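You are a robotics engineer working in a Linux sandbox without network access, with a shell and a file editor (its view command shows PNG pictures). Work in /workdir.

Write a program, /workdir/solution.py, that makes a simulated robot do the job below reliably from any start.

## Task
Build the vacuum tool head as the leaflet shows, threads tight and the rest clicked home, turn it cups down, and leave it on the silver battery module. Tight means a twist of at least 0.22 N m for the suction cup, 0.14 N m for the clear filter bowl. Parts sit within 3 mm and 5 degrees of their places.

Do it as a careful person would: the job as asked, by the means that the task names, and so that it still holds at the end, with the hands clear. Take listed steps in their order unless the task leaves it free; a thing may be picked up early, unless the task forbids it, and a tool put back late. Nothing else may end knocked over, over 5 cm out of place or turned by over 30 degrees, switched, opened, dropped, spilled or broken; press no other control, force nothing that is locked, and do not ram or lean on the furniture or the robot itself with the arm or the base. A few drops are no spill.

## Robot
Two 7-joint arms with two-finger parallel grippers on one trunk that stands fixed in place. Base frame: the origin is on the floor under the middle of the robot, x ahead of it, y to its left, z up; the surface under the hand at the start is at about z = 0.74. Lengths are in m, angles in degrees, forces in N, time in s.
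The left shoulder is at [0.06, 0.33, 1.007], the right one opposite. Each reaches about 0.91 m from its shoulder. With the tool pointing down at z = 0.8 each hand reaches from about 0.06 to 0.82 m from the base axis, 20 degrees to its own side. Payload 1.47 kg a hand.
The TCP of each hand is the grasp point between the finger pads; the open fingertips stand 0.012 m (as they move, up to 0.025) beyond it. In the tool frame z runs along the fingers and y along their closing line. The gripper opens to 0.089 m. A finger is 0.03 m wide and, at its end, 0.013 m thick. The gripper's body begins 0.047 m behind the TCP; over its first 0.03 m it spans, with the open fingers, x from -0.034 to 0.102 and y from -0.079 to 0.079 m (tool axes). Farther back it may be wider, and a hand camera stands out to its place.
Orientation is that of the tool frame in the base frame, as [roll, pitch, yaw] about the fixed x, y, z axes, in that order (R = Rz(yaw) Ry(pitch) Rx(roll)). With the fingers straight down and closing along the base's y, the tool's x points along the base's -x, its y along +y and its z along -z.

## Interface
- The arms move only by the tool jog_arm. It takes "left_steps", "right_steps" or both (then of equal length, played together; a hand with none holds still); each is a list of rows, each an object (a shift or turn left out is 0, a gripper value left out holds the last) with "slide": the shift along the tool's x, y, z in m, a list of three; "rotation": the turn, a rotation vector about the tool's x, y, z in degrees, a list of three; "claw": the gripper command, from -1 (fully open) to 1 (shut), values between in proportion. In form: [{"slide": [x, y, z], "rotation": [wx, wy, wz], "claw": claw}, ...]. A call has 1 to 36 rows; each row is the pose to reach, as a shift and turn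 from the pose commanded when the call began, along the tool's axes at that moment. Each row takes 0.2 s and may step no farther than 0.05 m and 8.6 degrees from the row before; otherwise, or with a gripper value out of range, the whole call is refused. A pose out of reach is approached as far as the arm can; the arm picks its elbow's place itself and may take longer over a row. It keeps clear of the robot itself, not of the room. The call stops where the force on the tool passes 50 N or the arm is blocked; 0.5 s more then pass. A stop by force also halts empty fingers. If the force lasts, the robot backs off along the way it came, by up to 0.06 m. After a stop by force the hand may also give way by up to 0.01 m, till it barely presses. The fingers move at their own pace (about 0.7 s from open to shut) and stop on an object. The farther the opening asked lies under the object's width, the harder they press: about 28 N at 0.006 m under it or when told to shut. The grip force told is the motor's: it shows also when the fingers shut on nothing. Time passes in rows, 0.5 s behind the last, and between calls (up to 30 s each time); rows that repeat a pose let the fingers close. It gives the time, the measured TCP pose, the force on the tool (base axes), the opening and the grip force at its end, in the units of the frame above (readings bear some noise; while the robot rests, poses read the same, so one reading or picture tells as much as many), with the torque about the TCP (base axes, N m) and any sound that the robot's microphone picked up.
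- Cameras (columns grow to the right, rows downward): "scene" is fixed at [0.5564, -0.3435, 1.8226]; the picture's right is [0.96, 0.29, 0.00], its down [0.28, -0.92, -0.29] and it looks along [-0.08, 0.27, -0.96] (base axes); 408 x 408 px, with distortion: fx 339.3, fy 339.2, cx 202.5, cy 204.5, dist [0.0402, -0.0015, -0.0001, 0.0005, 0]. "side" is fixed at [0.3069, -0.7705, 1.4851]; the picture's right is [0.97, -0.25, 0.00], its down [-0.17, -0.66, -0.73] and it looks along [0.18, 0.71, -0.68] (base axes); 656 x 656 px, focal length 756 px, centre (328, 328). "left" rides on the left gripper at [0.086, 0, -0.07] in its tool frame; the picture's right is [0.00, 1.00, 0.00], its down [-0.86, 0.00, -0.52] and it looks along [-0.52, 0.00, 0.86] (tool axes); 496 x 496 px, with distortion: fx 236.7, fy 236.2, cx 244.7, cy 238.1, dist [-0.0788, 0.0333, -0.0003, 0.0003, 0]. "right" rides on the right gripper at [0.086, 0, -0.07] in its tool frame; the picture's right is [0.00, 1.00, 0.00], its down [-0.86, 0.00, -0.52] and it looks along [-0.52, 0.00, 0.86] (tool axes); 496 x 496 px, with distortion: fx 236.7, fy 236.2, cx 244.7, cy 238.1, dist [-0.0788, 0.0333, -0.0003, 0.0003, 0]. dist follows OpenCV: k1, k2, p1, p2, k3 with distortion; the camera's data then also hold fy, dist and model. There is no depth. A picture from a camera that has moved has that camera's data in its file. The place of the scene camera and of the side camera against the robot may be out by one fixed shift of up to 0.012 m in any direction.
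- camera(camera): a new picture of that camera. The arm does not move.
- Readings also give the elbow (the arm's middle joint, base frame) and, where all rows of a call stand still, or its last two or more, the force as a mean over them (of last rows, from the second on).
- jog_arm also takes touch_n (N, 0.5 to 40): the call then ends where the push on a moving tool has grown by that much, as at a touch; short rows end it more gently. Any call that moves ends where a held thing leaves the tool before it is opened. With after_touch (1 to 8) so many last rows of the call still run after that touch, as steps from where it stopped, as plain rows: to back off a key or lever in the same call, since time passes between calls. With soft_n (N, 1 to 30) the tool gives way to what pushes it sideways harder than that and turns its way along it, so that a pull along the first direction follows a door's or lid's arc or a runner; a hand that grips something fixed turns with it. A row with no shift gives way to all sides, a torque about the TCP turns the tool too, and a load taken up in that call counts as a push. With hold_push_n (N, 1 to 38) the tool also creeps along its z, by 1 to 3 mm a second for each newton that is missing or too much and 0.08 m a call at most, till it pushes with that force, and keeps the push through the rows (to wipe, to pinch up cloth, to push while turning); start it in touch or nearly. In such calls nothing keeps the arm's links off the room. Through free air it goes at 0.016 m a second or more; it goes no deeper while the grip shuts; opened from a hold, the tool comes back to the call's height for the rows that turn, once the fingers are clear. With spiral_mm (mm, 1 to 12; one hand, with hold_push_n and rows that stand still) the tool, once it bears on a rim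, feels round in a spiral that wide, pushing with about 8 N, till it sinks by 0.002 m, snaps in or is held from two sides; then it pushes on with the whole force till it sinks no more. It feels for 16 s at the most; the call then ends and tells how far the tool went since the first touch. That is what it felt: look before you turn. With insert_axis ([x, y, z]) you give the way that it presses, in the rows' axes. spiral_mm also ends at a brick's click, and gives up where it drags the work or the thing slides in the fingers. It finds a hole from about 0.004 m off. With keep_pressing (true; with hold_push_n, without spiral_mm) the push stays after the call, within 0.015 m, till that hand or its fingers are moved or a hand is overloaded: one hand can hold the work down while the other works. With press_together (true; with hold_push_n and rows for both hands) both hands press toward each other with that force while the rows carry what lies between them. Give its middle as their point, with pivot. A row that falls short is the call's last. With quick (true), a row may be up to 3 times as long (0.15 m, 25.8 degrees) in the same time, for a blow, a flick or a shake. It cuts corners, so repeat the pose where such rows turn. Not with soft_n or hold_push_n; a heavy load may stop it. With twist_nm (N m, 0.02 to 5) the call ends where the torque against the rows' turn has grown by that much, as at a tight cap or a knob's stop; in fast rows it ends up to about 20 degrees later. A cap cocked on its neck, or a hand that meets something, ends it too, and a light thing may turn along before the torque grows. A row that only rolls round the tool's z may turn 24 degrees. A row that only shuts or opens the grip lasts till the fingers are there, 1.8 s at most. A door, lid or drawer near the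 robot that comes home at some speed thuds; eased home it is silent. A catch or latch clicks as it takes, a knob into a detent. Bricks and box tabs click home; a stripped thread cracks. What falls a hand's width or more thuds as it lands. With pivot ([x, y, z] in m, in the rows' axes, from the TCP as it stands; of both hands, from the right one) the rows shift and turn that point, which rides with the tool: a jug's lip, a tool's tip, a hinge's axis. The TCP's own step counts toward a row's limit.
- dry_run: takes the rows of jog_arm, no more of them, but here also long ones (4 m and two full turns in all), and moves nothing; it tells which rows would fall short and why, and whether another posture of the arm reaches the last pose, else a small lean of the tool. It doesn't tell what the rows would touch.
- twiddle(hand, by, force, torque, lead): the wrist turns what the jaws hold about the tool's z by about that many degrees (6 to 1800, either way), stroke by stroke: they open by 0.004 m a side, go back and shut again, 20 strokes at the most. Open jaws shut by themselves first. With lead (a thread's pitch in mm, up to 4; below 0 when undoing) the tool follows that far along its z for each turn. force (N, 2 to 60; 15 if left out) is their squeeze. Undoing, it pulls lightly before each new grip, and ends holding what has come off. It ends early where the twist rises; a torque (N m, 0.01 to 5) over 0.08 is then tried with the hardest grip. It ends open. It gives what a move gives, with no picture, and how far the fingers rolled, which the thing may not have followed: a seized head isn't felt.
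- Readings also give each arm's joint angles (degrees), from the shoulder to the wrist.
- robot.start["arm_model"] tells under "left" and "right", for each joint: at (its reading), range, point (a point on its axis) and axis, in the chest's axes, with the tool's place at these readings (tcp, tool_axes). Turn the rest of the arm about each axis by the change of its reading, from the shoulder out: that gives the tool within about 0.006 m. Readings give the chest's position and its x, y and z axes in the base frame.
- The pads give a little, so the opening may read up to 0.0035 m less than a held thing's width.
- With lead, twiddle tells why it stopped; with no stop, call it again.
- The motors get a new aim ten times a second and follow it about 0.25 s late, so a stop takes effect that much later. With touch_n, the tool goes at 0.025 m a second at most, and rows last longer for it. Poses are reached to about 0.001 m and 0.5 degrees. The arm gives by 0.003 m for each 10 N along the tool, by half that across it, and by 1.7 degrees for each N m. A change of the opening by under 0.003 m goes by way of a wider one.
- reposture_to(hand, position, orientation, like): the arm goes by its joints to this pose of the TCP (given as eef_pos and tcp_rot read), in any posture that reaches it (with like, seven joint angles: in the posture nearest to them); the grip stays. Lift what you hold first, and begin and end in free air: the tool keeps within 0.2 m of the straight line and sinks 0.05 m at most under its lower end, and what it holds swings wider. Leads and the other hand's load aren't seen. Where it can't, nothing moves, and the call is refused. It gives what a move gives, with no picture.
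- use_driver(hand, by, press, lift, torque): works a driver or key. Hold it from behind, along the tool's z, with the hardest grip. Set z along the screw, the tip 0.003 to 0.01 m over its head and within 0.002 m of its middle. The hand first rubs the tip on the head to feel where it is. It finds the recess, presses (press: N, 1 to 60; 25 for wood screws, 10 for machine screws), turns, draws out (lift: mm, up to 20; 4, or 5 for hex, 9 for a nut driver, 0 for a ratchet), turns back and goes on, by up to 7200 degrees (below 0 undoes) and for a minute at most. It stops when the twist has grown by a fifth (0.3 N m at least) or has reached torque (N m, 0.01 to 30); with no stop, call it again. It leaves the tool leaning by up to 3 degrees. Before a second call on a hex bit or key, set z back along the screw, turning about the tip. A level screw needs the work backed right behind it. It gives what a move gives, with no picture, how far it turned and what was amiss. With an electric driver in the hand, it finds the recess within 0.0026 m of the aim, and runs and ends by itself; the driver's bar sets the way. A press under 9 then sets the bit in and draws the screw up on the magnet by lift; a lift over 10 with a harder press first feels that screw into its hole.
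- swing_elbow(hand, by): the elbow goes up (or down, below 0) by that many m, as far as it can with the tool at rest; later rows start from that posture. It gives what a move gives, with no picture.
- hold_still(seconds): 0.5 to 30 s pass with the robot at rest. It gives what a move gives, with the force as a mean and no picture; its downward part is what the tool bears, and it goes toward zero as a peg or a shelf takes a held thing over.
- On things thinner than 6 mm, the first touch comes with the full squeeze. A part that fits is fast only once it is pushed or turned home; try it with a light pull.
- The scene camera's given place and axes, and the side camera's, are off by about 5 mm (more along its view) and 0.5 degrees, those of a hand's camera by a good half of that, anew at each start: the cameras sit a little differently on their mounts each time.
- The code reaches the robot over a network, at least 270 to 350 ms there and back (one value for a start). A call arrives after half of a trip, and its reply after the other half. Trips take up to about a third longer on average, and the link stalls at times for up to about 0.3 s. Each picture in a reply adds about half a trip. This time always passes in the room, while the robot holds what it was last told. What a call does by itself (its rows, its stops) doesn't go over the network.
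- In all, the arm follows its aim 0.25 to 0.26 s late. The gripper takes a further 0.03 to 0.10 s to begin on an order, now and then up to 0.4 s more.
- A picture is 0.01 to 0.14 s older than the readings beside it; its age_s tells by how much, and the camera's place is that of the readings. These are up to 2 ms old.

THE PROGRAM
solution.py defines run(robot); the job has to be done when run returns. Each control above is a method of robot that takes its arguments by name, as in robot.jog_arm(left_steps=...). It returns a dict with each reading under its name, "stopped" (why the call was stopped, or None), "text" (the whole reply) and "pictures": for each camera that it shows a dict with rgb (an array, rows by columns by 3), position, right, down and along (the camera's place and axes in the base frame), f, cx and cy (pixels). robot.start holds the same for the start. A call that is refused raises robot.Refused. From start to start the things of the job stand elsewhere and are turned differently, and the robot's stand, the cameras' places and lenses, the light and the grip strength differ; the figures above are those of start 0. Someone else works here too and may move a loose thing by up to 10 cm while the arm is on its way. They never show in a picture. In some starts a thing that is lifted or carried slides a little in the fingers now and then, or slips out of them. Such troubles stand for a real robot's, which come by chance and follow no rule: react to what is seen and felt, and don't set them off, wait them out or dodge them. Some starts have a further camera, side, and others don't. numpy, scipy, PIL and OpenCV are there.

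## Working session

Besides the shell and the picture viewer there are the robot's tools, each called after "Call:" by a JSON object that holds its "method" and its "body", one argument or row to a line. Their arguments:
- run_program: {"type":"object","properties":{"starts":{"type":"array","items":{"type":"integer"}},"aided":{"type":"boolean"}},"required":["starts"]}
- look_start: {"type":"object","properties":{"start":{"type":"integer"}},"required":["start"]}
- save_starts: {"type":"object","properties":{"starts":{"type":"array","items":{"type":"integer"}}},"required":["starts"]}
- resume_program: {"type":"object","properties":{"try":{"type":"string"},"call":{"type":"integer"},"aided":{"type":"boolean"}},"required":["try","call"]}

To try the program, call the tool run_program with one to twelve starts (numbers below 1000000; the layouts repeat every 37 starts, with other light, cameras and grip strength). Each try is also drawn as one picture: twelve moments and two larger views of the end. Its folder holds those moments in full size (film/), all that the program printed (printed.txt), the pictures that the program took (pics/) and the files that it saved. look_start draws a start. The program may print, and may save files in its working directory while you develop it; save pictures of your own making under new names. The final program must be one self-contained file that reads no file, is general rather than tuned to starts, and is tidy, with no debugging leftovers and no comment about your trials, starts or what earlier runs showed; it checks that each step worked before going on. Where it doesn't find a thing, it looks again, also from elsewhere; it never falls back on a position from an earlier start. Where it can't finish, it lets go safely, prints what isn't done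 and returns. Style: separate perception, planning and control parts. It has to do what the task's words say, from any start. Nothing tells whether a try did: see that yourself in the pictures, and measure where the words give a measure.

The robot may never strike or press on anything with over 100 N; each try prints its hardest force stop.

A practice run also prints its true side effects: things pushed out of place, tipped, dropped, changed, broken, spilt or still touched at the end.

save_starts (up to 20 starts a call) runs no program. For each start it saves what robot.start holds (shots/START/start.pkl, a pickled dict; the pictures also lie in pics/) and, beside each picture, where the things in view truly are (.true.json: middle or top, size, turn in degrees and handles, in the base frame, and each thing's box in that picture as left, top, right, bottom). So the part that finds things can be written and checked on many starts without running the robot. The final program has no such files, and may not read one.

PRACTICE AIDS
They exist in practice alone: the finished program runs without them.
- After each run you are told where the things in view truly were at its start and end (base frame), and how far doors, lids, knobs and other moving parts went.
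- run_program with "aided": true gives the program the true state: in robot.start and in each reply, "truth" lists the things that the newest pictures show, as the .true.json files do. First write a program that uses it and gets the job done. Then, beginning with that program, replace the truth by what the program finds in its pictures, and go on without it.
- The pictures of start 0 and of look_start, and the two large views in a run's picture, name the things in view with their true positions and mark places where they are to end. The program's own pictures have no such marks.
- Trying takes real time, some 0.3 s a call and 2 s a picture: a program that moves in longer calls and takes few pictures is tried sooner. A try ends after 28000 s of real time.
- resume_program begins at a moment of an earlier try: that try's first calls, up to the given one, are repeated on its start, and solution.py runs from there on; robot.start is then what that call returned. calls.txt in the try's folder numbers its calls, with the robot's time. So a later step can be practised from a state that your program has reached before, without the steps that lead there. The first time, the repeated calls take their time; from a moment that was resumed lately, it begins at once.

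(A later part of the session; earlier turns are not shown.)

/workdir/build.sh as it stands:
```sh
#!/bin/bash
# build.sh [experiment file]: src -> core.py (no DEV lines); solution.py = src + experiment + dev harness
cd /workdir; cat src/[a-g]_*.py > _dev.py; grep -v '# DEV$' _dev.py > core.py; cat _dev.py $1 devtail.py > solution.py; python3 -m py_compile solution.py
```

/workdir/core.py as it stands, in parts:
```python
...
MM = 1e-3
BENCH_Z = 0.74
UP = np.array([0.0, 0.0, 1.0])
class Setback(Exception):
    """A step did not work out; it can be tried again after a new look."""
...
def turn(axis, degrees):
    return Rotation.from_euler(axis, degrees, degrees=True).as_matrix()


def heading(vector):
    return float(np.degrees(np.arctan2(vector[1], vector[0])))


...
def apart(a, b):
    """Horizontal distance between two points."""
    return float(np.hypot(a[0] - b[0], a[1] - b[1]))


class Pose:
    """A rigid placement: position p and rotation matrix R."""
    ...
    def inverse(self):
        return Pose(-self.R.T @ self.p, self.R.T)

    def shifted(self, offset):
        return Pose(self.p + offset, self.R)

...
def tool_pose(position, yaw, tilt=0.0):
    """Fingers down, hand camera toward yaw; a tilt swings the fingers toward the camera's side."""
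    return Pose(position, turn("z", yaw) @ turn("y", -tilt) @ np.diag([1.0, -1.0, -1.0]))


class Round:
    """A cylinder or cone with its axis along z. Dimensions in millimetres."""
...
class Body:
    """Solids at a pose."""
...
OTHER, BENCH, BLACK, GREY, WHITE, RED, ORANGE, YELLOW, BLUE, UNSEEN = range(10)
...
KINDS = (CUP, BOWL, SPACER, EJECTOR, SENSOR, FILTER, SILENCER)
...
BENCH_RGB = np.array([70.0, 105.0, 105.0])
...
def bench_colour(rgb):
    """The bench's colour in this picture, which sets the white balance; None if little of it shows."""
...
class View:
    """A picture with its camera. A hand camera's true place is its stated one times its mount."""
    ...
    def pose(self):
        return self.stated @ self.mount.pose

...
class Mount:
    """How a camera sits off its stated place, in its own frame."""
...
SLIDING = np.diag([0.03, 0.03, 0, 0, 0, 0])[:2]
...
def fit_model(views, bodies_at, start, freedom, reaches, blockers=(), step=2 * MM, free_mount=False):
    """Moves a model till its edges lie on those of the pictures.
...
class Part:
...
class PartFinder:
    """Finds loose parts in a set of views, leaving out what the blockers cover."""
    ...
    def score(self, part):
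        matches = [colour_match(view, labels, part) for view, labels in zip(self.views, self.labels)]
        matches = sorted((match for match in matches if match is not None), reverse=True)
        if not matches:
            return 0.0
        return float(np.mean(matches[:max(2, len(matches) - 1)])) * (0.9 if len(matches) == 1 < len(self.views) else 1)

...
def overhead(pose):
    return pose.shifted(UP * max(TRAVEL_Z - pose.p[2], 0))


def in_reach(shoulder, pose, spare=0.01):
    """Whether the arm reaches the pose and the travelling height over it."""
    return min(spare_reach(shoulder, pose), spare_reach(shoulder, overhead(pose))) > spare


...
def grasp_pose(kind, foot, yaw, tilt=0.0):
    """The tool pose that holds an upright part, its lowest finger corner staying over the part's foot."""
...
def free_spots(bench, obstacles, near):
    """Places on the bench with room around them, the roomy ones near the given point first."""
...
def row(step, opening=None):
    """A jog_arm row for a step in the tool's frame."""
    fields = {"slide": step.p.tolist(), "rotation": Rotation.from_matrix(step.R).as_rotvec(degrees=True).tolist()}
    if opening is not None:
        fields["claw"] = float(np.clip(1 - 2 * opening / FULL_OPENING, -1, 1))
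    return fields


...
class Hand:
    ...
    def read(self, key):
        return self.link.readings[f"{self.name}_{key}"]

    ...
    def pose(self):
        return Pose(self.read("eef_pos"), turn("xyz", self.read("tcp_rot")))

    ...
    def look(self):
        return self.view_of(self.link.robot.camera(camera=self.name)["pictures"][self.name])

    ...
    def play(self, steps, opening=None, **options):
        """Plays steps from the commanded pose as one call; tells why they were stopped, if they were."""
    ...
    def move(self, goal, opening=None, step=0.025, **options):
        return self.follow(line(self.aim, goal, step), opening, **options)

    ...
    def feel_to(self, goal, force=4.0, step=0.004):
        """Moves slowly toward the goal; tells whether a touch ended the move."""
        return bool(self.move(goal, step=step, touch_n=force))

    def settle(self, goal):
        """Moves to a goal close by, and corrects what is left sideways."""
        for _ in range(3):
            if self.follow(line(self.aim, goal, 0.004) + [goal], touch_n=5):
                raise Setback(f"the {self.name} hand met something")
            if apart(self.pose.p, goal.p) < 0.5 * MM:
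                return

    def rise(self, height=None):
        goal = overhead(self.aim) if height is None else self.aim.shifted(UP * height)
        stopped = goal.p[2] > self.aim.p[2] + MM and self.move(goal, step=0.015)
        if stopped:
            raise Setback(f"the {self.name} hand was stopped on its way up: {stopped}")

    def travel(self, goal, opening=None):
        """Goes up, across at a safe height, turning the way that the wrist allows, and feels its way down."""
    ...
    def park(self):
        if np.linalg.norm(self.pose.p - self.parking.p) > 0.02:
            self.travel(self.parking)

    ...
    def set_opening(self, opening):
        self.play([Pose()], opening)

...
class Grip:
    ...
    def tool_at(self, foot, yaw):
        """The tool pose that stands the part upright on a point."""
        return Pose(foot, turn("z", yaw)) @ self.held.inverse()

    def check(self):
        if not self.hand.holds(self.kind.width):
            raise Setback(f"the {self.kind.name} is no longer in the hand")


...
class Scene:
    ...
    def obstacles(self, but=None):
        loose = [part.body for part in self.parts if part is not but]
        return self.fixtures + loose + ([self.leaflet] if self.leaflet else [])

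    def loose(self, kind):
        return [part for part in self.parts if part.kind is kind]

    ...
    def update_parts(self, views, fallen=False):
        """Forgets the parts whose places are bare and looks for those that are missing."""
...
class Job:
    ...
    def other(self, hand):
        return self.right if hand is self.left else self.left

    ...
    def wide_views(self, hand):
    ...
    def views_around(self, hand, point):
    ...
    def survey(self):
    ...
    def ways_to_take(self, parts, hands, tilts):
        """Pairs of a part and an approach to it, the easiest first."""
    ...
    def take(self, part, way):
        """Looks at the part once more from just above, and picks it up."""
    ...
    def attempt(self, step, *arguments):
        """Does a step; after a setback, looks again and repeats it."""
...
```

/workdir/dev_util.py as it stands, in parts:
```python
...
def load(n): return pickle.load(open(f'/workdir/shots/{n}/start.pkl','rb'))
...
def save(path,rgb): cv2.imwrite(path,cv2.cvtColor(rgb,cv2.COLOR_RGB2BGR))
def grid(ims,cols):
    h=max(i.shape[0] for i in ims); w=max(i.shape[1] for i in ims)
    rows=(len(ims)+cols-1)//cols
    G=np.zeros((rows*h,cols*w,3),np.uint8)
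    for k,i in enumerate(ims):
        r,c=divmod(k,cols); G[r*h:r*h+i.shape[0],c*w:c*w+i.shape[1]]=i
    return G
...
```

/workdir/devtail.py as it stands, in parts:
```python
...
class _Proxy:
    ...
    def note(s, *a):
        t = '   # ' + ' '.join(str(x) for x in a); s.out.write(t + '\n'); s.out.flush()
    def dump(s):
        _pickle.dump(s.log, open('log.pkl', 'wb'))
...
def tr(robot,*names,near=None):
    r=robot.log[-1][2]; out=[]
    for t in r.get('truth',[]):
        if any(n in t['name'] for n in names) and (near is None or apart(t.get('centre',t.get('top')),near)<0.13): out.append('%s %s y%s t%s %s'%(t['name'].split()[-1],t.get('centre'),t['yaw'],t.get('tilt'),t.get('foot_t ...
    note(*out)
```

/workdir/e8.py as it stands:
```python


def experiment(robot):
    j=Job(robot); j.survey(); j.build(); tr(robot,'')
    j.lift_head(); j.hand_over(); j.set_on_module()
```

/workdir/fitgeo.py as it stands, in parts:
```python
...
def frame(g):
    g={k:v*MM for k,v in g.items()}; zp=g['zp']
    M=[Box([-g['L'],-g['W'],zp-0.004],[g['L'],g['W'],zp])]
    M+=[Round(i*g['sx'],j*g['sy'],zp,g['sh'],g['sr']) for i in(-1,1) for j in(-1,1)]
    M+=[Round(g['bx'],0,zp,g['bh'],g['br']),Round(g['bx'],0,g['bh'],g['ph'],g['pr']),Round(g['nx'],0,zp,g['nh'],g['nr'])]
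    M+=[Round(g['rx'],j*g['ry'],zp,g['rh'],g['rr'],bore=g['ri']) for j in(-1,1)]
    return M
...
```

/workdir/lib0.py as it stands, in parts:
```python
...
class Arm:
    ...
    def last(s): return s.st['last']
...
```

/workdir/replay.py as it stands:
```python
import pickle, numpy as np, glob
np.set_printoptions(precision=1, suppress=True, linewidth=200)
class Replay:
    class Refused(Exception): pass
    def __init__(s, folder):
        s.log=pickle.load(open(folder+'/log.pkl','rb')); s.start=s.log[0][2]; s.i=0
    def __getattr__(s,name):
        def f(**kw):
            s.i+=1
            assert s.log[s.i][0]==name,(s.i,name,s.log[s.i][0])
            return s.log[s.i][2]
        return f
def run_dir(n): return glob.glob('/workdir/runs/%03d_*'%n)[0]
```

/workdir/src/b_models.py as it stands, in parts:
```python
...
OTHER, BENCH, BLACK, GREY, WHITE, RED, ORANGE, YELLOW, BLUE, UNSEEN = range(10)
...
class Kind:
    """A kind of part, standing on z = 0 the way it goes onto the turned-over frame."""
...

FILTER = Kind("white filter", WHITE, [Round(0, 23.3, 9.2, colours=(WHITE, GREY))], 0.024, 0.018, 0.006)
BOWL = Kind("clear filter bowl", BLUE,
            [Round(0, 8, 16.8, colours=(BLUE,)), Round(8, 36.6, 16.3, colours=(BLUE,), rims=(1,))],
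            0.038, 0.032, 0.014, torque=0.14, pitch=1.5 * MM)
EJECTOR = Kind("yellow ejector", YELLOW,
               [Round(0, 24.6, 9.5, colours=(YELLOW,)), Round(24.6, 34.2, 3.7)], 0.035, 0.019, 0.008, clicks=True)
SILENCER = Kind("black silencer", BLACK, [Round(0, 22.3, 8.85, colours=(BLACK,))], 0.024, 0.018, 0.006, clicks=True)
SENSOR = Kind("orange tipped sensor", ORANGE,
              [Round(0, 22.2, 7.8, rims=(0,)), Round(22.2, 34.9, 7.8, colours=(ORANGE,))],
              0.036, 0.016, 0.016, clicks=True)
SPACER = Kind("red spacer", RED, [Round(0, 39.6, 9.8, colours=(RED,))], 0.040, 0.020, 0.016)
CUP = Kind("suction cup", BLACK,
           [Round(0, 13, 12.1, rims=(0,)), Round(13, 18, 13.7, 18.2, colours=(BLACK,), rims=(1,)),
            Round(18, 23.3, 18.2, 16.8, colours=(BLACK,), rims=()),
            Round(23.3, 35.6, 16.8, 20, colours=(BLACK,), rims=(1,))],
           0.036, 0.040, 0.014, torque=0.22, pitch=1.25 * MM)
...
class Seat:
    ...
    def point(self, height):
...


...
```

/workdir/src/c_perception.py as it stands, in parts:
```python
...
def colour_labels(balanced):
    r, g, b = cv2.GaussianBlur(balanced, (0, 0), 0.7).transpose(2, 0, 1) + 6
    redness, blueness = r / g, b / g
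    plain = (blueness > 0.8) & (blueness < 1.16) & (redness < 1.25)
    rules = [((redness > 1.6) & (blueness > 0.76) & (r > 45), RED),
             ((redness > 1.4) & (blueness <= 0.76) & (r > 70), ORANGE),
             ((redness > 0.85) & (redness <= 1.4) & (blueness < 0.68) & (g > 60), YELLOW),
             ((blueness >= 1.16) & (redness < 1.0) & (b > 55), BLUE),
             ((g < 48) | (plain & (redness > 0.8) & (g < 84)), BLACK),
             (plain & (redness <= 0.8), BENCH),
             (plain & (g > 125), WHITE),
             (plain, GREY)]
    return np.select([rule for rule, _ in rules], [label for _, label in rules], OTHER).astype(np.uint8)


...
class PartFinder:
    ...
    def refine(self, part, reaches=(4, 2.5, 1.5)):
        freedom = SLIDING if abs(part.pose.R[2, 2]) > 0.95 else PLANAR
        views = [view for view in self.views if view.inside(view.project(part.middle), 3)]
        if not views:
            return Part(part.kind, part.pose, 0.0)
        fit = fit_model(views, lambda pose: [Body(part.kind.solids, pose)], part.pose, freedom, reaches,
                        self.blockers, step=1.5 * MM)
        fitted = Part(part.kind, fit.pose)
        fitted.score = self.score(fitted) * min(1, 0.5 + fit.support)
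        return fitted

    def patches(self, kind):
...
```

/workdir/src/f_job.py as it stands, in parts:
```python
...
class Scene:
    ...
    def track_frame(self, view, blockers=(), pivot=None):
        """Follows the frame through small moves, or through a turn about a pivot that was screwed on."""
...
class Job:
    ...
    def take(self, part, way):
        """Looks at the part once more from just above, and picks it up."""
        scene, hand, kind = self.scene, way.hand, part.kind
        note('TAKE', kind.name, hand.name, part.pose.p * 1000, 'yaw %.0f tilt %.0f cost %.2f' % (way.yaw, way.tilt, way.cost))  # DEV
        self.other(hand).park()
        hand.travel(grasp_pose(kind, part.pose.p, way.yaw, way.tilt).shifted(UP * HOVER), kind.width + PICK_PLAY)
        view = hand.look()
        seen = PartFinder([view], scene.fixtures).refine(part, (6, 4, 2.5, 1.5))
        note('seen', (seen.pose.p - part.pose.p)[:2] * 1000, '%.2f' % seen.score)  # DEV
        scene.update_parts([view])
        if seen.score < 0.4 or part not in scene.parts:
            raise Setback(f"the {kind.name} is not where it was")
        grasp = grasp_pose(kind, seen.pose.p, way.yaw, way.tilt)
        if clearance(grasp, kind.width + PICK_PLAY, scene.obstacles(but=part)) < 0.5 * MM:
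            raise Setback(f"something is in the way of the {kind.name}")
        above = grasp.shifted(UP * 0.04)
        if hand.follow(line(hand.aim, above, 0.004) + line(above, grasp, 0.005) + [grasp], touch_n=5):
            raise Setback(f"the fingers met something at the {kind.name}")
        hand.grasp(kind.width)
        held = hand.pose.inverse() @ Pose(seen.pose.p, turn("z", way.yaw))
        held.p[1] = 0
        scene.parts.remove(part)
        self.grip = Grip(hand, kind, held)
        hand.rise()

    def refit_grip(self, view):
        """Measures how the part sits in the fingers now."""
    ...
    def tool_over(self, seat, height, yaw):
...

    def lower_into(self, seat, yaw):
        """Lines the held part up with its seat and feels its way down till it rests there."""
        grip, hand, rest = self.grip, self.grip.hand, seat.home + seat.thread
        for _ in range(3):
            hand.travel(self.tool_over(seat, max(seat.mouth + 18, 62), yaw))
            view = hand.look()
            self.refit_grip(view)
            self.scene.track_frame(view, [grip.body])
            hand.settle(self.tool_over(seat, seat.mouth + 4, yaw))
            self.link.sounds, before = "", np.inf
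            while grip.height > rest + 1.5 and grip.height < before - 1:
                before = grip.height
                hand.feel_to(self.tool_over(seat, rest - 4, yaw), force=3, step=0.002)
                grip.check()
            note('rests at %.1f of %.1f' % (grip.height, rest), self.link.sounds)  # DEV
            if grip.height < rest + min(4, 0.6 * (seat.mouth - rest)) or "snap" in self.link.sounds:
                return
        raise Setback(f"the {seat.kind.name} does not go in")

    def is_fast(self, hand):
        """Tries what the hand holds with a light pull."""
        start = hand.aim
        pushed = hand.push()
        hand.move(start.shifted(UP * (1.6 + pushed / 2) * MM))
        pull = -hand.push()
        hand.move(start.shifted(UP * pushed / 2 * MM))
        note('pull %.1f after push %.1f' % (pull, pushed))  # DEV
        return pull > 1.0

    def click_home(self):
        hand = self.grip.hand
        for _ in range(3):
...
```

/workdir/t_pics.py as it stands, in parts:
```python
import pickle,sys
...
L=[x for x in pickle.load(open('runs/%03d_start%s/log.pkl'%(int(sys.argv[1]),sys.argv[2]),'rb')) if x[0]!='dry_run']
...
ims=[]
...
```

View /workdir/v/a.png

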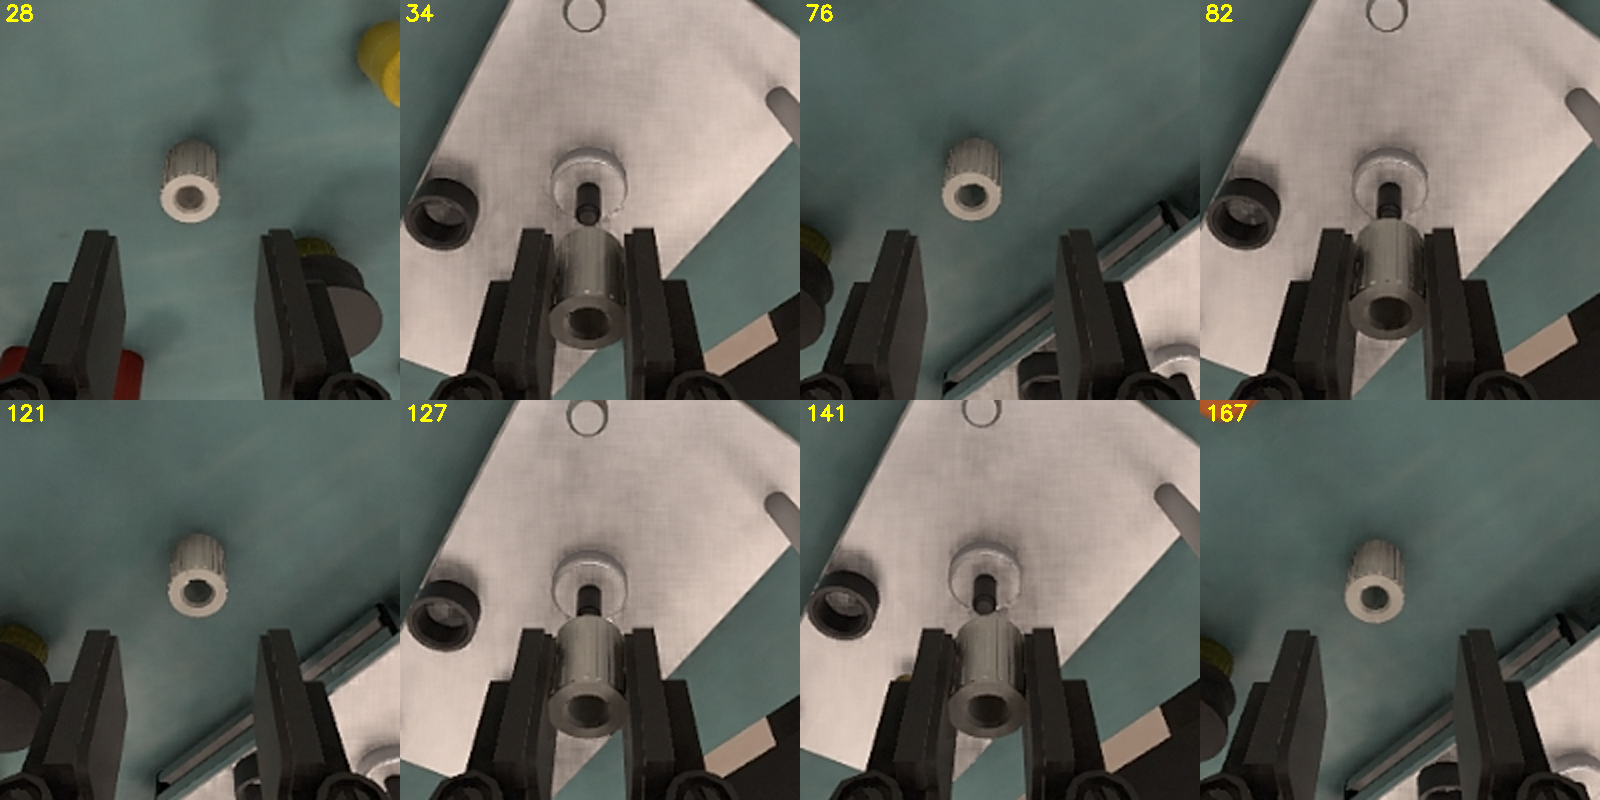

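```bash
cd /workdir && for s in 20 29; do echo == $s; grep '#' runs/020_start$s/trace.txt | grep -v found | grep -B3 'not where' | cut -c1-130; done; grep -B3 'SETBACK the red' runs/020_start20/trace.txt | cut -c1-170 | head -5; echo == 10;  grep -B4 -m1 'fell short' runs/020_start10/trace.txt | cut -c1-400; echo == 33; grep '#' runs/020_start33/trace.txt | grep -v found | sed -n '/TAKE suction/,$p' | cut -c1-110 | head -40;  echo == 9; grep -B6 -A3 'SETBACK the right hand' runs/020_start9/trace.txt | cut -c1-200; grep 'found.*ejector' runs/020_start9/trace.txt
```

```text
== 20
   # sits red spacer [0.18 0.12 0.26] 0.97 138
   # TAKE red spacer left [673.82 366.39 740.  ] yaw 3 tilt 0 cost 0.37
   # seen [-0.02 -0.27] 0.37
   # SETBACK the red spacer is not where it was
   # module None y-90.0 tNone None frame [0.599, 0.043, 0.778] y-1.0 t0 [0.74, 0.816] spacer [0.516, 0.011, 0.787] y-15.0 t0 [0.76
   # TAKE red spacer left [774.   416.48 740.  ] yaw 7 tilt 15 cost 0.89
   # seen [-0.48 -0.22] 0.33
   # SETBACK the red spacer is not where it was
   # module None y-90.0 tNone None frame [0.599, 0.043, 0.778] y-1.0 t0 [0.74, 0.816] spacer [0.516, 0.011, 0.787] y-15.0 t0 [0.76
   # TAKE red spacer left [673.78 366.22 740.  ] yaw 3 tilt 0 cost 0.45
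   # seen [-0.51  0.14] 0.33
   # SETBACK the red spacer is not where it was
== 29
   # sits orange tipped sensor [ 0.06  0.05 -0.08] 0.79 122
   # TAKE red spacer right [454.46 -85.58 740.  ] yaw 32 tilt 0 cost 0.24
   # seen [ 0.41 -0.85] 0.40
   # SETBACK the red spacer is not where it was
365 l jog_arm take>travel>move {'touch_n': 6} t=844 p[673.1 366.9 830.9] r[-179.8, 0.0, 3.4] F[-0.2 -1.   0. ] T[0.01, -0.02, -0.02] o36.1 g0  
366 l camera fetch>take>look 
   # seen [-0.02 -0.27] 0.37
   # SETBACK the red spacer is not where it was
--
== 10
   # TIGHTEN suction cup (82, -34) left (np.int64(150), np.int64(-20)) [ 335.52 -179.37  807.  ] 28.67281975170027 40 285.0
586 l jog_arm tighten_held>park>travel  t=1196 p[ 330.9  479.6 1050.5] r[180.0, 0.1, 29.9] F[ 0.1 -0.3 -0.2] T[0.0, 0.0, -0.02] o55.8 g0  
587 r jog_arm tighten_held>close_on>travel  t=1200 p[ 327.5 -183.9  909.5] r[-179.9, -37.1, 29.6] F[0.4 0.7 0.3] T[0.04, 0.03, -0.01] o56.3 g0 right hand out of reach, approached as far as the arm can: row 7 (row 7: the arm would meet the robot's body; short by 0.001 m and 3.0 degrees) 
588 r jog_arm close_on>travel>move {'touch_n': 6} t=1201 p[ 327.6 -184.   909.4] r[-179.9, -37.0, 29.7] F[ 0.1 -1.5  1. ] T[0.0, 0.02, 0.0] o56.3 g0 right hand out of reach, approached as far as the arm can: row 1 (row 1: the arm would meet the robot's body; short by 0.007 m and 1.0 degrees) 
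   # SETBACK the right hand did not get there: it fell short
== 33
   # TAKE suction cup left [629.63 336.71 740.  ] yaw 1 tilt 0 cost 0.33
   # seen [-0.12 -0.15] 0.97
   # in hand [ 0.6   0.15 -0.16] tilt -0.5 0.67 220
   # frame [-0.45  0.7   0.16] 0.90 394
   # rests at 75.9 of 72.0   
   # in hand [ 0.69  0.18 -0.2 ] tilt -0.4 0.70 220
   # frame [-0.02  0.05  0.02] 0.88 396
   # rests at 75.1 of 72.0   
   # in hand [ 0.58  0.2  -0.08] tilt -0.5 0.66 210
   # frame [-0.11  0.17  0.03] 0.91 395
   # rests at 76.0 of 72.0   
   # SETBACK the suction cup does not go in
   # module None y-90.0 tNone None frame [0.558, 0.14, 0.778] y-98.0 t0 [0.74, 0.816] spacer [0.512, 0.064, 0.
   # SET DOWN [680. 140. 740.] -17.0276164919329
   # TAKE suction cup left [680.44 139.02 740.  ] yaw -17 tilt 0 cost 0.34
   # seen [-0.3   0.01] 0.98
   # in hand [ 0.59 -0.31 -0.14] tilt -0.3 0.78 216
   # frame [-0.86  0.43  0.12] 0.90 431
   # rests at 76.0 of 72.0   
   # in hand [ 0.57 -0.31 -0.13] tilt -0.3 0.78 216
   # frame [-0.11 -0.06  0.01] 0.88 398
   # rests at 75.8 of 72.0   
   # in hand [ 0.58 -0.32 -0.13] tilt -0.2 0.77 216
   # frame [0.09 0.4  0.06] 0.88 400
   # rests at 75.8 of 72.0   
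   # SETBACK the suction cup does not go in
   # module None y-90.0 tNone None frame [0.558, 0.14, 0.778] y-98.0 t0 [0.74, 0.816] spacer [0.512, 0.064, 0.
   # SET DOWN [680. 140. 740.] -17.01082610501154
   # TAKE suction cup left [681.06 140.19 740.  ] yaw -17 tilt 0 cost 0.35
   # seen [-0.4   0.18] 0.98
   # in hand [ 0.94 -0.32 -0.06] tilt -0.4 0.78 211
   # frame [-0.96  0.63  0.15] 0.91 423
   # rests at 75.9 of 72.0   
   # in hand [ 0.96 -0.35 -0.07] tilt -0.3 0.79 211
   # frame [ 0.02  0.1  -0.02] 0.88 393
   # rests at 75.8 of 72.0   
   # in hand [ 0.96 -0.34 -0.07] tilt -0.3 0.78 211
   # frame [ 0.41 -0.1  -0.01] 0.86 416
   # rests at 75.8 of 72.0   
   # SETBACK the suction cup does not go in
== 9
166 r jog_arm fit_part>fetch>take {'touch_n': 5} t=412 p[774.4  -5.1 772.5] r[179.9, -25.1, 34.8] F[-0.3 -0.3 -1.2] T[0.01, 0.01, 0.01] o35.4 g0  
167 r jog_arm take>grasp>set_opening  t=414 p[774.3  -5.  772.6] r[179.9, -25.1, 34.8] F[ 0.2 -0.   0. ] T[0.0, 0.03, -0.02] o18.2 g22  
168 r jog_arm take>rise>move  t=417 p[774.6  -4.7 909.5] r[179.9, -25.1, 34.8] F[ 0.6 -0.7  0.8] T[-0.01, 0.01, 0.02] o18.2 g22  
   # SET DOWN [ 680. -100.  740.] 20.58078360225875
169 r jog_arm fetch>set_down>travel  t=419 p[ 672.5 -101.5  911.5] r[-180.0, -25.2, 20.7] F[-0.4 -1.5 -0.3] T[-0.01, 0.01, 0.0] o18.2 g22  
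170 r jog_arm set_down>travel>move {'touch_n': 6} t=422 p[ 672.1 -102.1  861.9] r[-180.0, -25.1, 20.7] F[0.3 0.4 0. ] T[0.01, -0.01, -0.02] o0.1 g18 heard: thud stopped in row 6 (right hand): the held
   # SETBACK the right hand did not get there: stopped in row 6 (right hand): the held thing left the tool; the commanded pose is now the measured one
   # module None y-90.0 tNone None frame [0.555, -0.103, 0.778] y70.0 t0 [0.74, 0.816] spacer [0.439, 0.079, 0.76] y-166.0 t0 [0.74, 0.78] spacer [0.526, 0.151, 0.76] y-53.0 t0 [0.74, 0.78] spacer [0.
171 r jog_arm attempt>recover>set_opening  t=423 p[ 672.3 -102.2  862.4] r[-180.0, -25.1, 20.7] F[-0.1 -0.1  0. ] T[0.02, 0.01, 0.01] o11.7 g0  
172 r jog_arm recover>rise>move  t=425 p[ 672.3 -102.1  909.4] r[-180.0, -25.1, 20.7] F[-0.2 -0.6 -1. ] T[0.02, 0.01, -0.02] o11.7 g0  
   # found yellow ejector [779.23  -0.67 757.5 ] 1.00 [0. 0. 1.]
   # found yellow ejector [779.44  -0.69 757.5 ] 1.00 [0. 0. 1.]
   # found yellow ejector [707.41 -92.72 749.5 ] 1.00 [0.92 0.39 0.  ]
   # found yellow ejector [707.51 -92.61 749.5 ] 1.00 [0.9  0.44 0.  ]
   # found yellow ejector [707.38 -92.62 749.5 ] 1.00 [0.9  0.43 0.  ]
```

```bash
cd /workdir
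cat > ds.py <<'E'
"""looks(run) -> list of dict(start,n,hand,who,view,truth,kind,notes)"""
import pickle,glob,re,os,numpy as np
import core
from core import *
from replay import Replay
np.set_printoptions(precision=2, suppress=True, linewidth=200)
def mounts(d):
    f=d+'/mounts.pkl'
    if not os.path.exists(f):
        j=Job(Replay(d)); j.survey()
        pickle.dump({h.name:(h.mount.pose.p,h.mount.pose.R) for h in j.hands},open(f,'wb'))
    return {k:Mount(Pose(*v)) for k,v in pickle.load(open(f,'rb')).items()}
def looks(run,starts=None,want=''):
    for d in sorted(glob.glob('runs/%03d_start*'%run)):
        st=int(d.split('start')[-1])
        if starts and st not in starts: continue
        M=mounts(d); L=[x for x in pickle.load(open(d+'/log.pkl','rb')) if x[0]!='dry_run']
        lines=[l for l in open(d+'/trace.txt').read().split('\n') if ' dry_run ' not in l]; kind=None; bal={'left':BENCH_RGB,'right':BENCH_RGB}; last=L[0][2]
        for i,l in enumerate(lines):
            if '# TAKE' in l: kind=[k for k in KINDS if k.name in l][0]
            m=re.match(r'(\d+) (\w) (\w+) (\S+)',l)
            if not m: continue
            n=int(m[1]); r=L[n][2]
            if m[3]!='camera': last=r; continue
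            h=L[n][1]['camera']
            if h not in M: continue
            pic=r['pictures'][h]; b=bench_colour(pic['rgb']); bal[h]=bal[h] if b is None else b
            if want not in m[4]: continue
            notes=[]
            for l2 in lines[i+1:]:
                if '#' not in l2: break
                notes.append(l2.strip())
            yield dict(start=st,n=n,hand=h,who=m[4],view=View(pic,M[h],bal[h],last[h+'_opening']),truth=r.get('truth',[]),kind=kind,notes=notes,last=last,pic=pic)
E
cat > t_hover.py <<'E'
from ds import *
import sys,collections
S=collections.defaultdict(list)
for k in looks(20,want='take'):
    v=k['view']; T=[t for t in k['truth'] if t['name']==k['kind'].name and apart(t['centre'],v.tool.p)<0.03]
    if not T: print('absent',k['start'],k['n'],k['notes'][:1]); continue
    t=T[0]; p=Part(k['kind'],Pose((*t['centre'][:2],BENCH_Z)))
    f=PartFinder([v],[])
    fit=fit_model([v],lambda pose:[Body(p.kind.solids,pose)],p.pose,SLIDING,(3,2,1.5),step=1.5*MM)
    e=v.tool.R.T@(fit.pose.p-p.pose.p)*1000
    S[p.kind.name].append([*e[:2],fit.support,f.score(Part(p.kind,fit.pose)),k['start']])
for n,a in S.items():
    a=np.array(a); print(n,len(a),'mean',a[:,:4].mean(0),'sd',a[:,:2].std(0),'min',a[:,2:4].min(0))
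a=np.concatenate([np.array(x) for x in S.values()])
for s in np.unique(a[:,4]): print(s,a[a[:,4]==s,:2].mean(0),a[a[:,4]==s,:2].std(0))
E
time python3 t_hover.py
```

```text
absent 17 28 ['# seen [0. 0.] 0.00']
white filter 16 mean [-0.56  0.16  0.82  0.67] sd [0.47 0.6 ] min [0.72 0.54]
clear filter bowl 9 mean [0.06 0.15 0.81 0.84] sd [0.77 0.51] min [0.78 0.72]
yellow ejector 13 mean [-0.35  0.33  0.88  1.  ] sd [0.63 0.65] min [0.79 0.95]
black silencer 7 mean [-0.3  -0.21  0.92  0.97] sd [0.92 0.35] min [0.89 0.91]
orange tipped sensor 19 mean [-0.44  0.08  0.88  0.93] sd [0.63 0.63] min [0.73 0.87]
red spacer 34 mean [-0.45 -0.11  0.97  0.54] sd [0.64 0.59] min [0.84 0.33]
suction cup 28 mean [-0.43 -0.16  0.84  0.92] sd [0.76 0.47] min [0.7  0.55]
0.0 [-0.85 -0.01] [0.33 0.24]
2.0 [-0.18 -0.58] [0.6  0.43]
6.0 [-0.61  0.46] [0.29 0.37]
9.0 [0.05 0.81] [0.8 0.3]
10.0 [ 0.86 -0.23] [0.37 0.26]
13.0 [-0.54  0.57] [0.41 0.34]
17.0 [-0.07 -0.51] [0.1  0.22]
20.0 [-0.29  0.68] [0.34 0.25]
29.0 [-1.04 -0.45] [0.43 0.45]
33.0 [-0.67 -0.21] [0.38 0.48]
real	2m24.611s
user	2m20.414s
sys	0m4.471s
```

```bash
cd /workdir && python3 - <<'E'
p='/workdir/src/f_job.py'; s=open(p).read()
old=s[s.index('    def lower_into'):s.index('    def is_fast')]
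new='''    def lower_into(self, seat, yaw):
        """Lines the held part up with its seat and feels its way down till it rests there."""
        grip, hand, rest = self.grip, self.grip.hand, seat.home + seat.thread

        def is_down(tolerance):
            grip.check()
            return grip.height < rest + tolerance or "snap" in self.link.sounds

        for _ in range(3):
            hand.travel(self.tool_over(seat, max(seat.mouth + 18, 62), yaw))
            view = hand.look()
            self.refit_grip(view)
            self.scene.track_frame(view, [grip.body])
            self.scene.frame = self.scene.frame.shifted(self.offset())  # DEV
            hand.settle(self.tool_over(seat, seat.mouth + 4, yaw))
            self.link.sounds, before = "", np.inf
            while not is_down(1.5) and grip.height < before - 1:
                before = grip.height
                hand.feel_to(self.tool_over(seat, rest - 4, yaw), force=3, step=0.002)
            note('rests at %.1f of %.1f' % (grip.height, rest), self.link.sounds)  # DEV
            tolerance = min(4, 0.6 * (seat.mouth - rest))
            if not is_down(tolerance):
                p0 = hand.pose.p  # DEV
                hand.play([Pose()] * 3, hold_push_n=6, spiral_mm=3)
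                note('spiral to %.1f' % grip.height, (hand.pose.p - p0) * 1000, hand.read('wrist_force'), self.link.sounds)  # DEV
            if is_down(tolerance):
                return
        raise Setback(f"the {seat.kind.name} does not go in")

    def offset(self): return np.zeros(3)  # DEV
'''
s=s.replace(old,new)
s=s.replace('''        seen = PartFinder([view], scene.fixtures).refine(part, (6, 4, 2.5, 1.5))
''','''        seen = PartFinder([view], scene.fixtures).pinpoint(part)
''')
s=s.replace('if seen.score < 0.4 or part not in scene.parts:','if seen.score < 0.3 or part not in scene.parts:')
open(p,'w').write(s)
p='/workdir/src/c_perception.py'; s=open(p).read()
s=s.replace('''        fitted.score = self.score(fitted) * min(1, 0.5 + fit.support)
        return fitted
''','''        fitted.score = self.score(fitted) * min(1, 0.2 + fit.support)
        return fitted

    def pinpoint(self, part):
        """The part's exact place, if it is within about a centimetre of where it is thought to be."""
        offsets = [np.array([x, y, 0]) * 0.005 for x, y in product((0, -1, 1), repeat=2)]
        return max((self.refine(Part(part.kind, part.pose.shifted(offset)), (6, 4, 2.5, 1.5)) for offset in offsets),
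                   key=lambda fitted: fitted.score)
''')
s=s.replace('(redness > 1.6) & (blueness > 0.76) & (r > 45), RED','(redness > 1.6) & (blueness > 0.76) & (r > 28), RED')
open(p,'w').write(s)
E
./build.sh e8.py; cat > t_hover2.py <<'E'
from ds import *
import sys,collections
S=collections.defaultdict(list); rng=np.random.default_rng(0)
for k in looks(20,want='take'):
    v=k['view']; T=[t for t in k['truth'] if t['name']==k['kind'].name and apart(t['centre'],v.tool.p)<0.03]
    if not T: continue
    t=T[0]; p=Part(k['kind'],Pose((*t['centre'][:2],BENCH_Z)))
    f=PartFinder([v],[]); a=rng.uniform(0,6.3)
    q=f.pinpoint(Part(p.kind,p.pose.shifted(np.array([np.cos(a),np.sin(a),0])*0.008)))
    far=f.pinpoint(Part(p.kind,p.pose.shifted(np.array([np.cos(a),np.sin(a),0])*0.035)))
    S[p.kind.name].append([apart(q.pose.p,p.pose.p)*1000,q.score,far.score*(apart(far.pose.p,p.pose.p)>0.003)])
for n,a in S.items():
    a=np.array(a); print(n,len(a),'err',np.sort(a[:,0])[-3:],'score',np.sort(a[:,1])[:4],'false',np.sort(a[:,2])[-3:])
E
time python3 t_hover2.py
```

```text
white filter 16 err [1.23 1.81 3.86] score [0.23 0.54 0.59 0.61] false [0.   0.02 0.02]
clear filter bowl 9 err [1.28 1.44 1.88] score [0.69 0.75 0.81 0.83] false [0.03 0.03 0.13]
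yellow ejector 13 err [1.33 1.35 1.54] score [0.95 0.99 0.99 1.  ] false [0.   0.   0.02]
black silencer 7 err [0.96 1.52 1.56] score [0.91 0.95 0.98 0.98] false [0. 0. 0.]
orange tipped sensor 19 err [1.32 1.71 1.9 ] score [0.84 0.9  0.9  0.9 ] false [0. 0. 0.]
red spacer 34 err [1.38 1.39 1.9 ] score [0.47 0.5  0.56 0.61] false [0.07 0.07 0.11]
suction cup 28 err [1.4  1.6  1.89] score [0.55 0.65 0.67 0.75] false [0.06 0.06 0.07]
real	1m12.293s
user	1m7.861s
sys	0m3.859s
```

```bash
cd /workdir && python3 - <<'E'
p='/workdir/src/c_perception.py'; s=open(p).read()
s=s.replace('''        offsets = [np.array([x, y, 0]) * 0.005 for x, y in product((0, -1, 1), repeat=2)]
        return max((self.refine(Part(part.kind, part.pose.shifted(offset)), (6, 4, 2.5, 1.5)) for offset in offsets),
''','''        offsets = [np.array([x, y, 0]) * 0.004 for x, y in product(range(-2, 3), repeat=2) if abs(x * y) < 4]
        return max((self.refine(Part(part.kind, part.pose.shifted(offset))) for offset in offsets),
''')
open(p,'w').write(s)
E
./build.sh e8.py; cat > t_lab.py <<'E'
from ds import *
from dev_util import save,grid,gam
import sys
PAL=np.array([[255,0,255],[0,120,120],[0,0,0],[128,128,128],[255,255,255],[255,0,0],[255,140,0],[255,255,0],[0,0,255],[0,255,0]],np.uint8)
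if __name__=='__main__':
  ims=[]
  for a in sys.argv[2:]:
    st,n=map(int,a.split(':'))
    for k in looks(int(sys.argv[1]),[st]):
        if k['n']==n:
            c=lambda im: cv2.resize(im[170:310,175:315],None,fx=2.5,fy=2.5,interpolation=cv2.INTER_NEAREST)
            ims+=[c(k['pic']['rgb']),c(PAL[k['view'].labels])]; print(a,k['view'].image[235,245],k['view'].image[225,245],k['view'].image[250,245])
  save('v/a.png',grid(ims,4))
E
grep -B1 'seen.* 0.[345]' runs/020_start*/trace.txt | grep camera | cut -c1-50 | tr '\n' ' '; python3 t_lab.py 20 20:366 13:167
```

```text
runs/020_start0/trace.txt-44 l camera fetch>take>l runs/020_start0/trace.txt-101 l camera fetch>take> runs/020_start0/trace.txt-118 r camera fetch>take> runs/020_start0/trace.txt-147 l camera fetch>take> runs/020_start0/trace.txt-185 l camera fetch>take> runs/020_start0/trace.txt-218 r camera fetch>take> runs/020_start0/trace.txt-277 l camera fetch>take> runs/020_start0/trace.txt-296 l camera fetch>take> runs/020_start10/trace.txt-44 l camera fetch>take> runs/020_start10/trace.txt-120 l camera fetch>take runs/020_start10/trace.txt-195 r camera fetch>take runs/020_start10/trace.txt-214 r camera fetch>take runs/020_start13/trace.txt-76 l camera fetch>take> runs/020_start13/trace.txt-121 l camera fetch>take runs/020_start13/trace.txt-167 l camera fetch>take runs/020_start17/trace.txt-44 l camera fetch>take> runs/020_start2/trace.txt-29 l camera fetch>take>l runs/020_start2/trace.txt-168 l camera fetch>take> runs/020_start2/trace.txt-185 l camera fetch>take> runs/020_start2/trace.txt-200 l camera fetch>take> runs/020_start2/trace.txt-215 l camera fetch>take> runs/020_start2/trace.txt-231 l camera fetch>take> runs/020_start20/trace.txt-332 l camera fetch>take runs/020_start20/trace.txt-349 l camera fetch>take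 runs/020_start20/trace.txt-366 l camera fetch>take runs/020_start20/trace.txt-382 l camera fetch>take runs/020_start20/trace.txt-400 l camera fetch>take runs/020_start20/trace.txt-418 l camera fetch>take runs/020_start29/trace.txt-136 l camera fetch>take runs/020_start29/trace.txt-192 r camera fetch>take runs/020_start29/trace.txt-207 l camera fetch>take runs/020_start29/trace.txt-223 l camera fetch>take runs/020_start29/trace.txt-240 l camera fetch>take runs/020_start29/trace.txt-256 l camera fetch>take runs/020_start29/trace.txt-267 l camera fetch>take runs/020_start33/trace.txt-214 l camera fetch>take runs/020_start6/trace.txt-247 l camera fetch>take> runs/020_start6/trace.txt-279 l camera fetch>take> runs/020_start6/trace.txt-290 l camera fetch>take> 20:366 [38.   12.48 11.32] [34.   11.44  9.26] [65.   12.48  7.21]
13:167 [68.   76.36 69.58] [41.   54.89 53.13] [143.   153.92 145.48]
```

View /workdir/v/a.png

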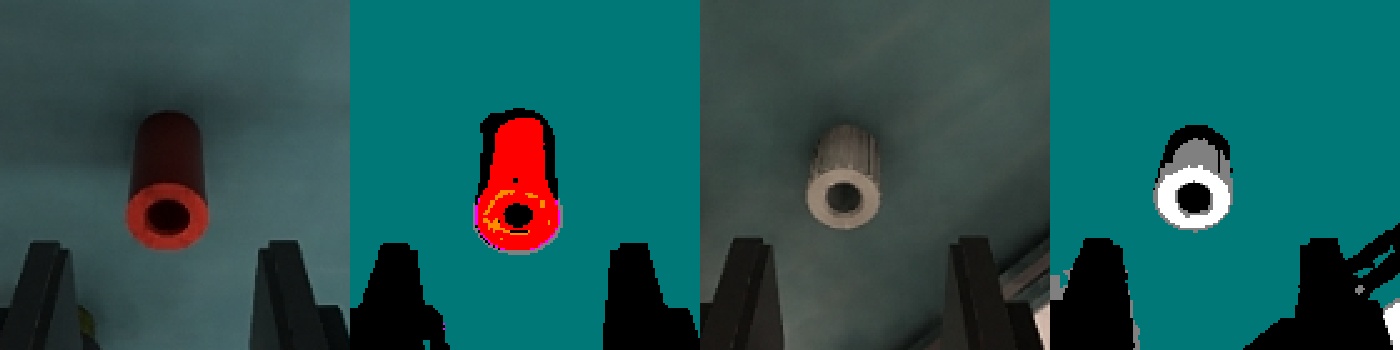

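```bash
cd /workdir && python3 - <<'E'
p='/workdir/src/c_perception.py'; s=open(p).read()
s=s.replace('((redness > 1.6) & (blueness > 0.76) & (r > 28), RED)','((redness > 1.6) & (blueness > np.where(redness > 2.9, 0.6, 0.76)) & (r > 28), RED)')
open(p,'w').write(s)
p='/workdir/src/b_models.py'; s=open(p).read()
s=s.replace('''FILTER = Kind("white filter", WHITE, [Round(0, 23.3, 9.2, colours=(WHITE, GREY))], 0.024, 0.018, 0.006)
''','''def bore(z, radius):
    """The mouth of a bore in an end face."""
    return Round(z - 0.01, z + 0.01, radius, rims=(1,))


FILTER = Kind("white filter", WHITE, [Round(0, 23.3, 9.2, colours=(WHITE, GREY)), bore(0, 4.4), bore(23.3, 4.4)],
              0.024, 0.018, 0.006)
''')
s=s.replace('''SPACER = Kind("red spacer", RED, [Round(0, 39.6, 9.8, colours=(RED,))], 0.040, 0.020, 0.016)''','''SPACER = Kind("red spacer", RED, [Round(0, 39.6, 9.8, colours=(RED,)), bore(0, 5.2), bore(39.6, 5.2)],
              0.040, 0.020, 0.016)''')
open(p,'w').write(s)
E
cat > e9.py <<'E'


def drops(robot,j,seed):
    rng=np.random.default_rng(seed); sc=j.scene; done=0; onframe=0
    kinds=[CUP,BOWL,SILENCER,FILTER,SENSOR,EJECTOR,SPACER,CUP]
    order=rng.permutation(len(kinds))
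    for i in order:
        kind=kinds[i]
        ways=j.ways_to_take([p for p in sc.loose(kind) if p.upright],j.hands,(0,15,25))
        if not ways: continue
        try:
            j.take(*ways[0]); hand=j.grip.hand
            if onframe<2 and rng.random()<0.4:
                onframe+=1; seat=[s for s in sc.seats if s.kind is kind][0]
                spot=sc.frame(seat.point(seat.mouth+rng.uniform(15,60)))+np.r_[rng.normal(0,0.008,2),0]
            else:
                spots=free_spots(sc.bench,sc.obstacles(),ways[0][0].pose.p); spots=[s for s in spots[:60] if in_reach(hand.shoulder,grasp_pose(kind,s,0))]
                spot=spots[rng.integers(len(spots))]+UP*rng.uniform(0.07,0.135)
            yaw=heading(spot-hand.shoulder)+rng.uniform(-90,90)
            tool=j.grip.tool_at(spot,yaw); hand.travel(tool)
            hand.move(tool@Pose((0,0,0),turn('y',rng.uniform(-14,14))@turn('x',rng.uniform(-6,6))))
            j.grip=None; hand.set_opening(0.07); robot.hold_still(seconds=2); hand.move(tool_pose(hand.aim.p+UP*0.01,yaw)); hand.rise()
            v=hand.look(); note('DROP',kind.name,spot*1000); tr(robot,kind.name,near=spot); sc.update_parts([v])
        except Setback as e:
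            note('SETBACK',e); j.grip=None
            for h in j.hands: h.rise()
    note('WIDE'); j.wide_views(j.right); j.wide_views(j.left)
    r=robot.camera(camera='scene'); T=r['truth']; note('ALL',[(t['name'],t.get('centre'),t['yaw'],t.get('tilt')) for t in T if t.get('tilt')])
    note('AROUND'); j.views_around(j.left,sc.frame.p)
    for t in T:
        if t.get('tilt',0)>10 and t['centre'][2]>0.7:
            p=np.array(t['centre']); hand=min(j.hands,key=lambda h:apart(h.shoulder,p)-0.1*(h is j.left)); j.other(hand).park()
            for tilt in (0,25,45):
                pose=tool_pose((*p[:2],0.87),heading(p-hand.shoulder),tilt)
                if in_reach(hand.shoulder,pose): break
            try: hand.travel(pose,0.05); hand.look(); note('CLOSE',t['name'],t['centre'],t['yaw'],t['tilt'])
            except Setback as e: note('SETBACK',e)
def experiment(robot):
    fr=[t for t in robot.start['truth'] if 'frame' in t['name']][0]['centre']; key=round(fr[1]*1000)
    j=Job(robot); j.survey()
    if key in (-4,-109,140):
        rng=np.random.default_rng(1)
        def off():
            a=rng.uniform(0,6.3); return np.array([np.cos(a),np.sin(a),0])*(0.0015 if key!=-4 else 0)
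        j.offset=off
        for seat in j.scene.seats:
            j.attempt(j.fit_part,seat)
            if seat.kind is BOWL: j.attempt(j.tighten,seat)
    else:
        h=j.right; back=h.aim.inverse()
        for goal in (tool_pose((0.335,-0.179,0.86),29,40),tool_pose((0.5,-0.1,0.86),29,40),tool_pose((0.95,-0.1,0.86),29,0)):
            r=robot.dry_run(right_steps=[row(back@overhead(goal)),row(back@goal)]); note('DRY',{k:v for k,v in r.items() if k!='truth'})
        drops(robot,j,abs(key))
E
./build.sh e9.py
```

```text
(no output)
```

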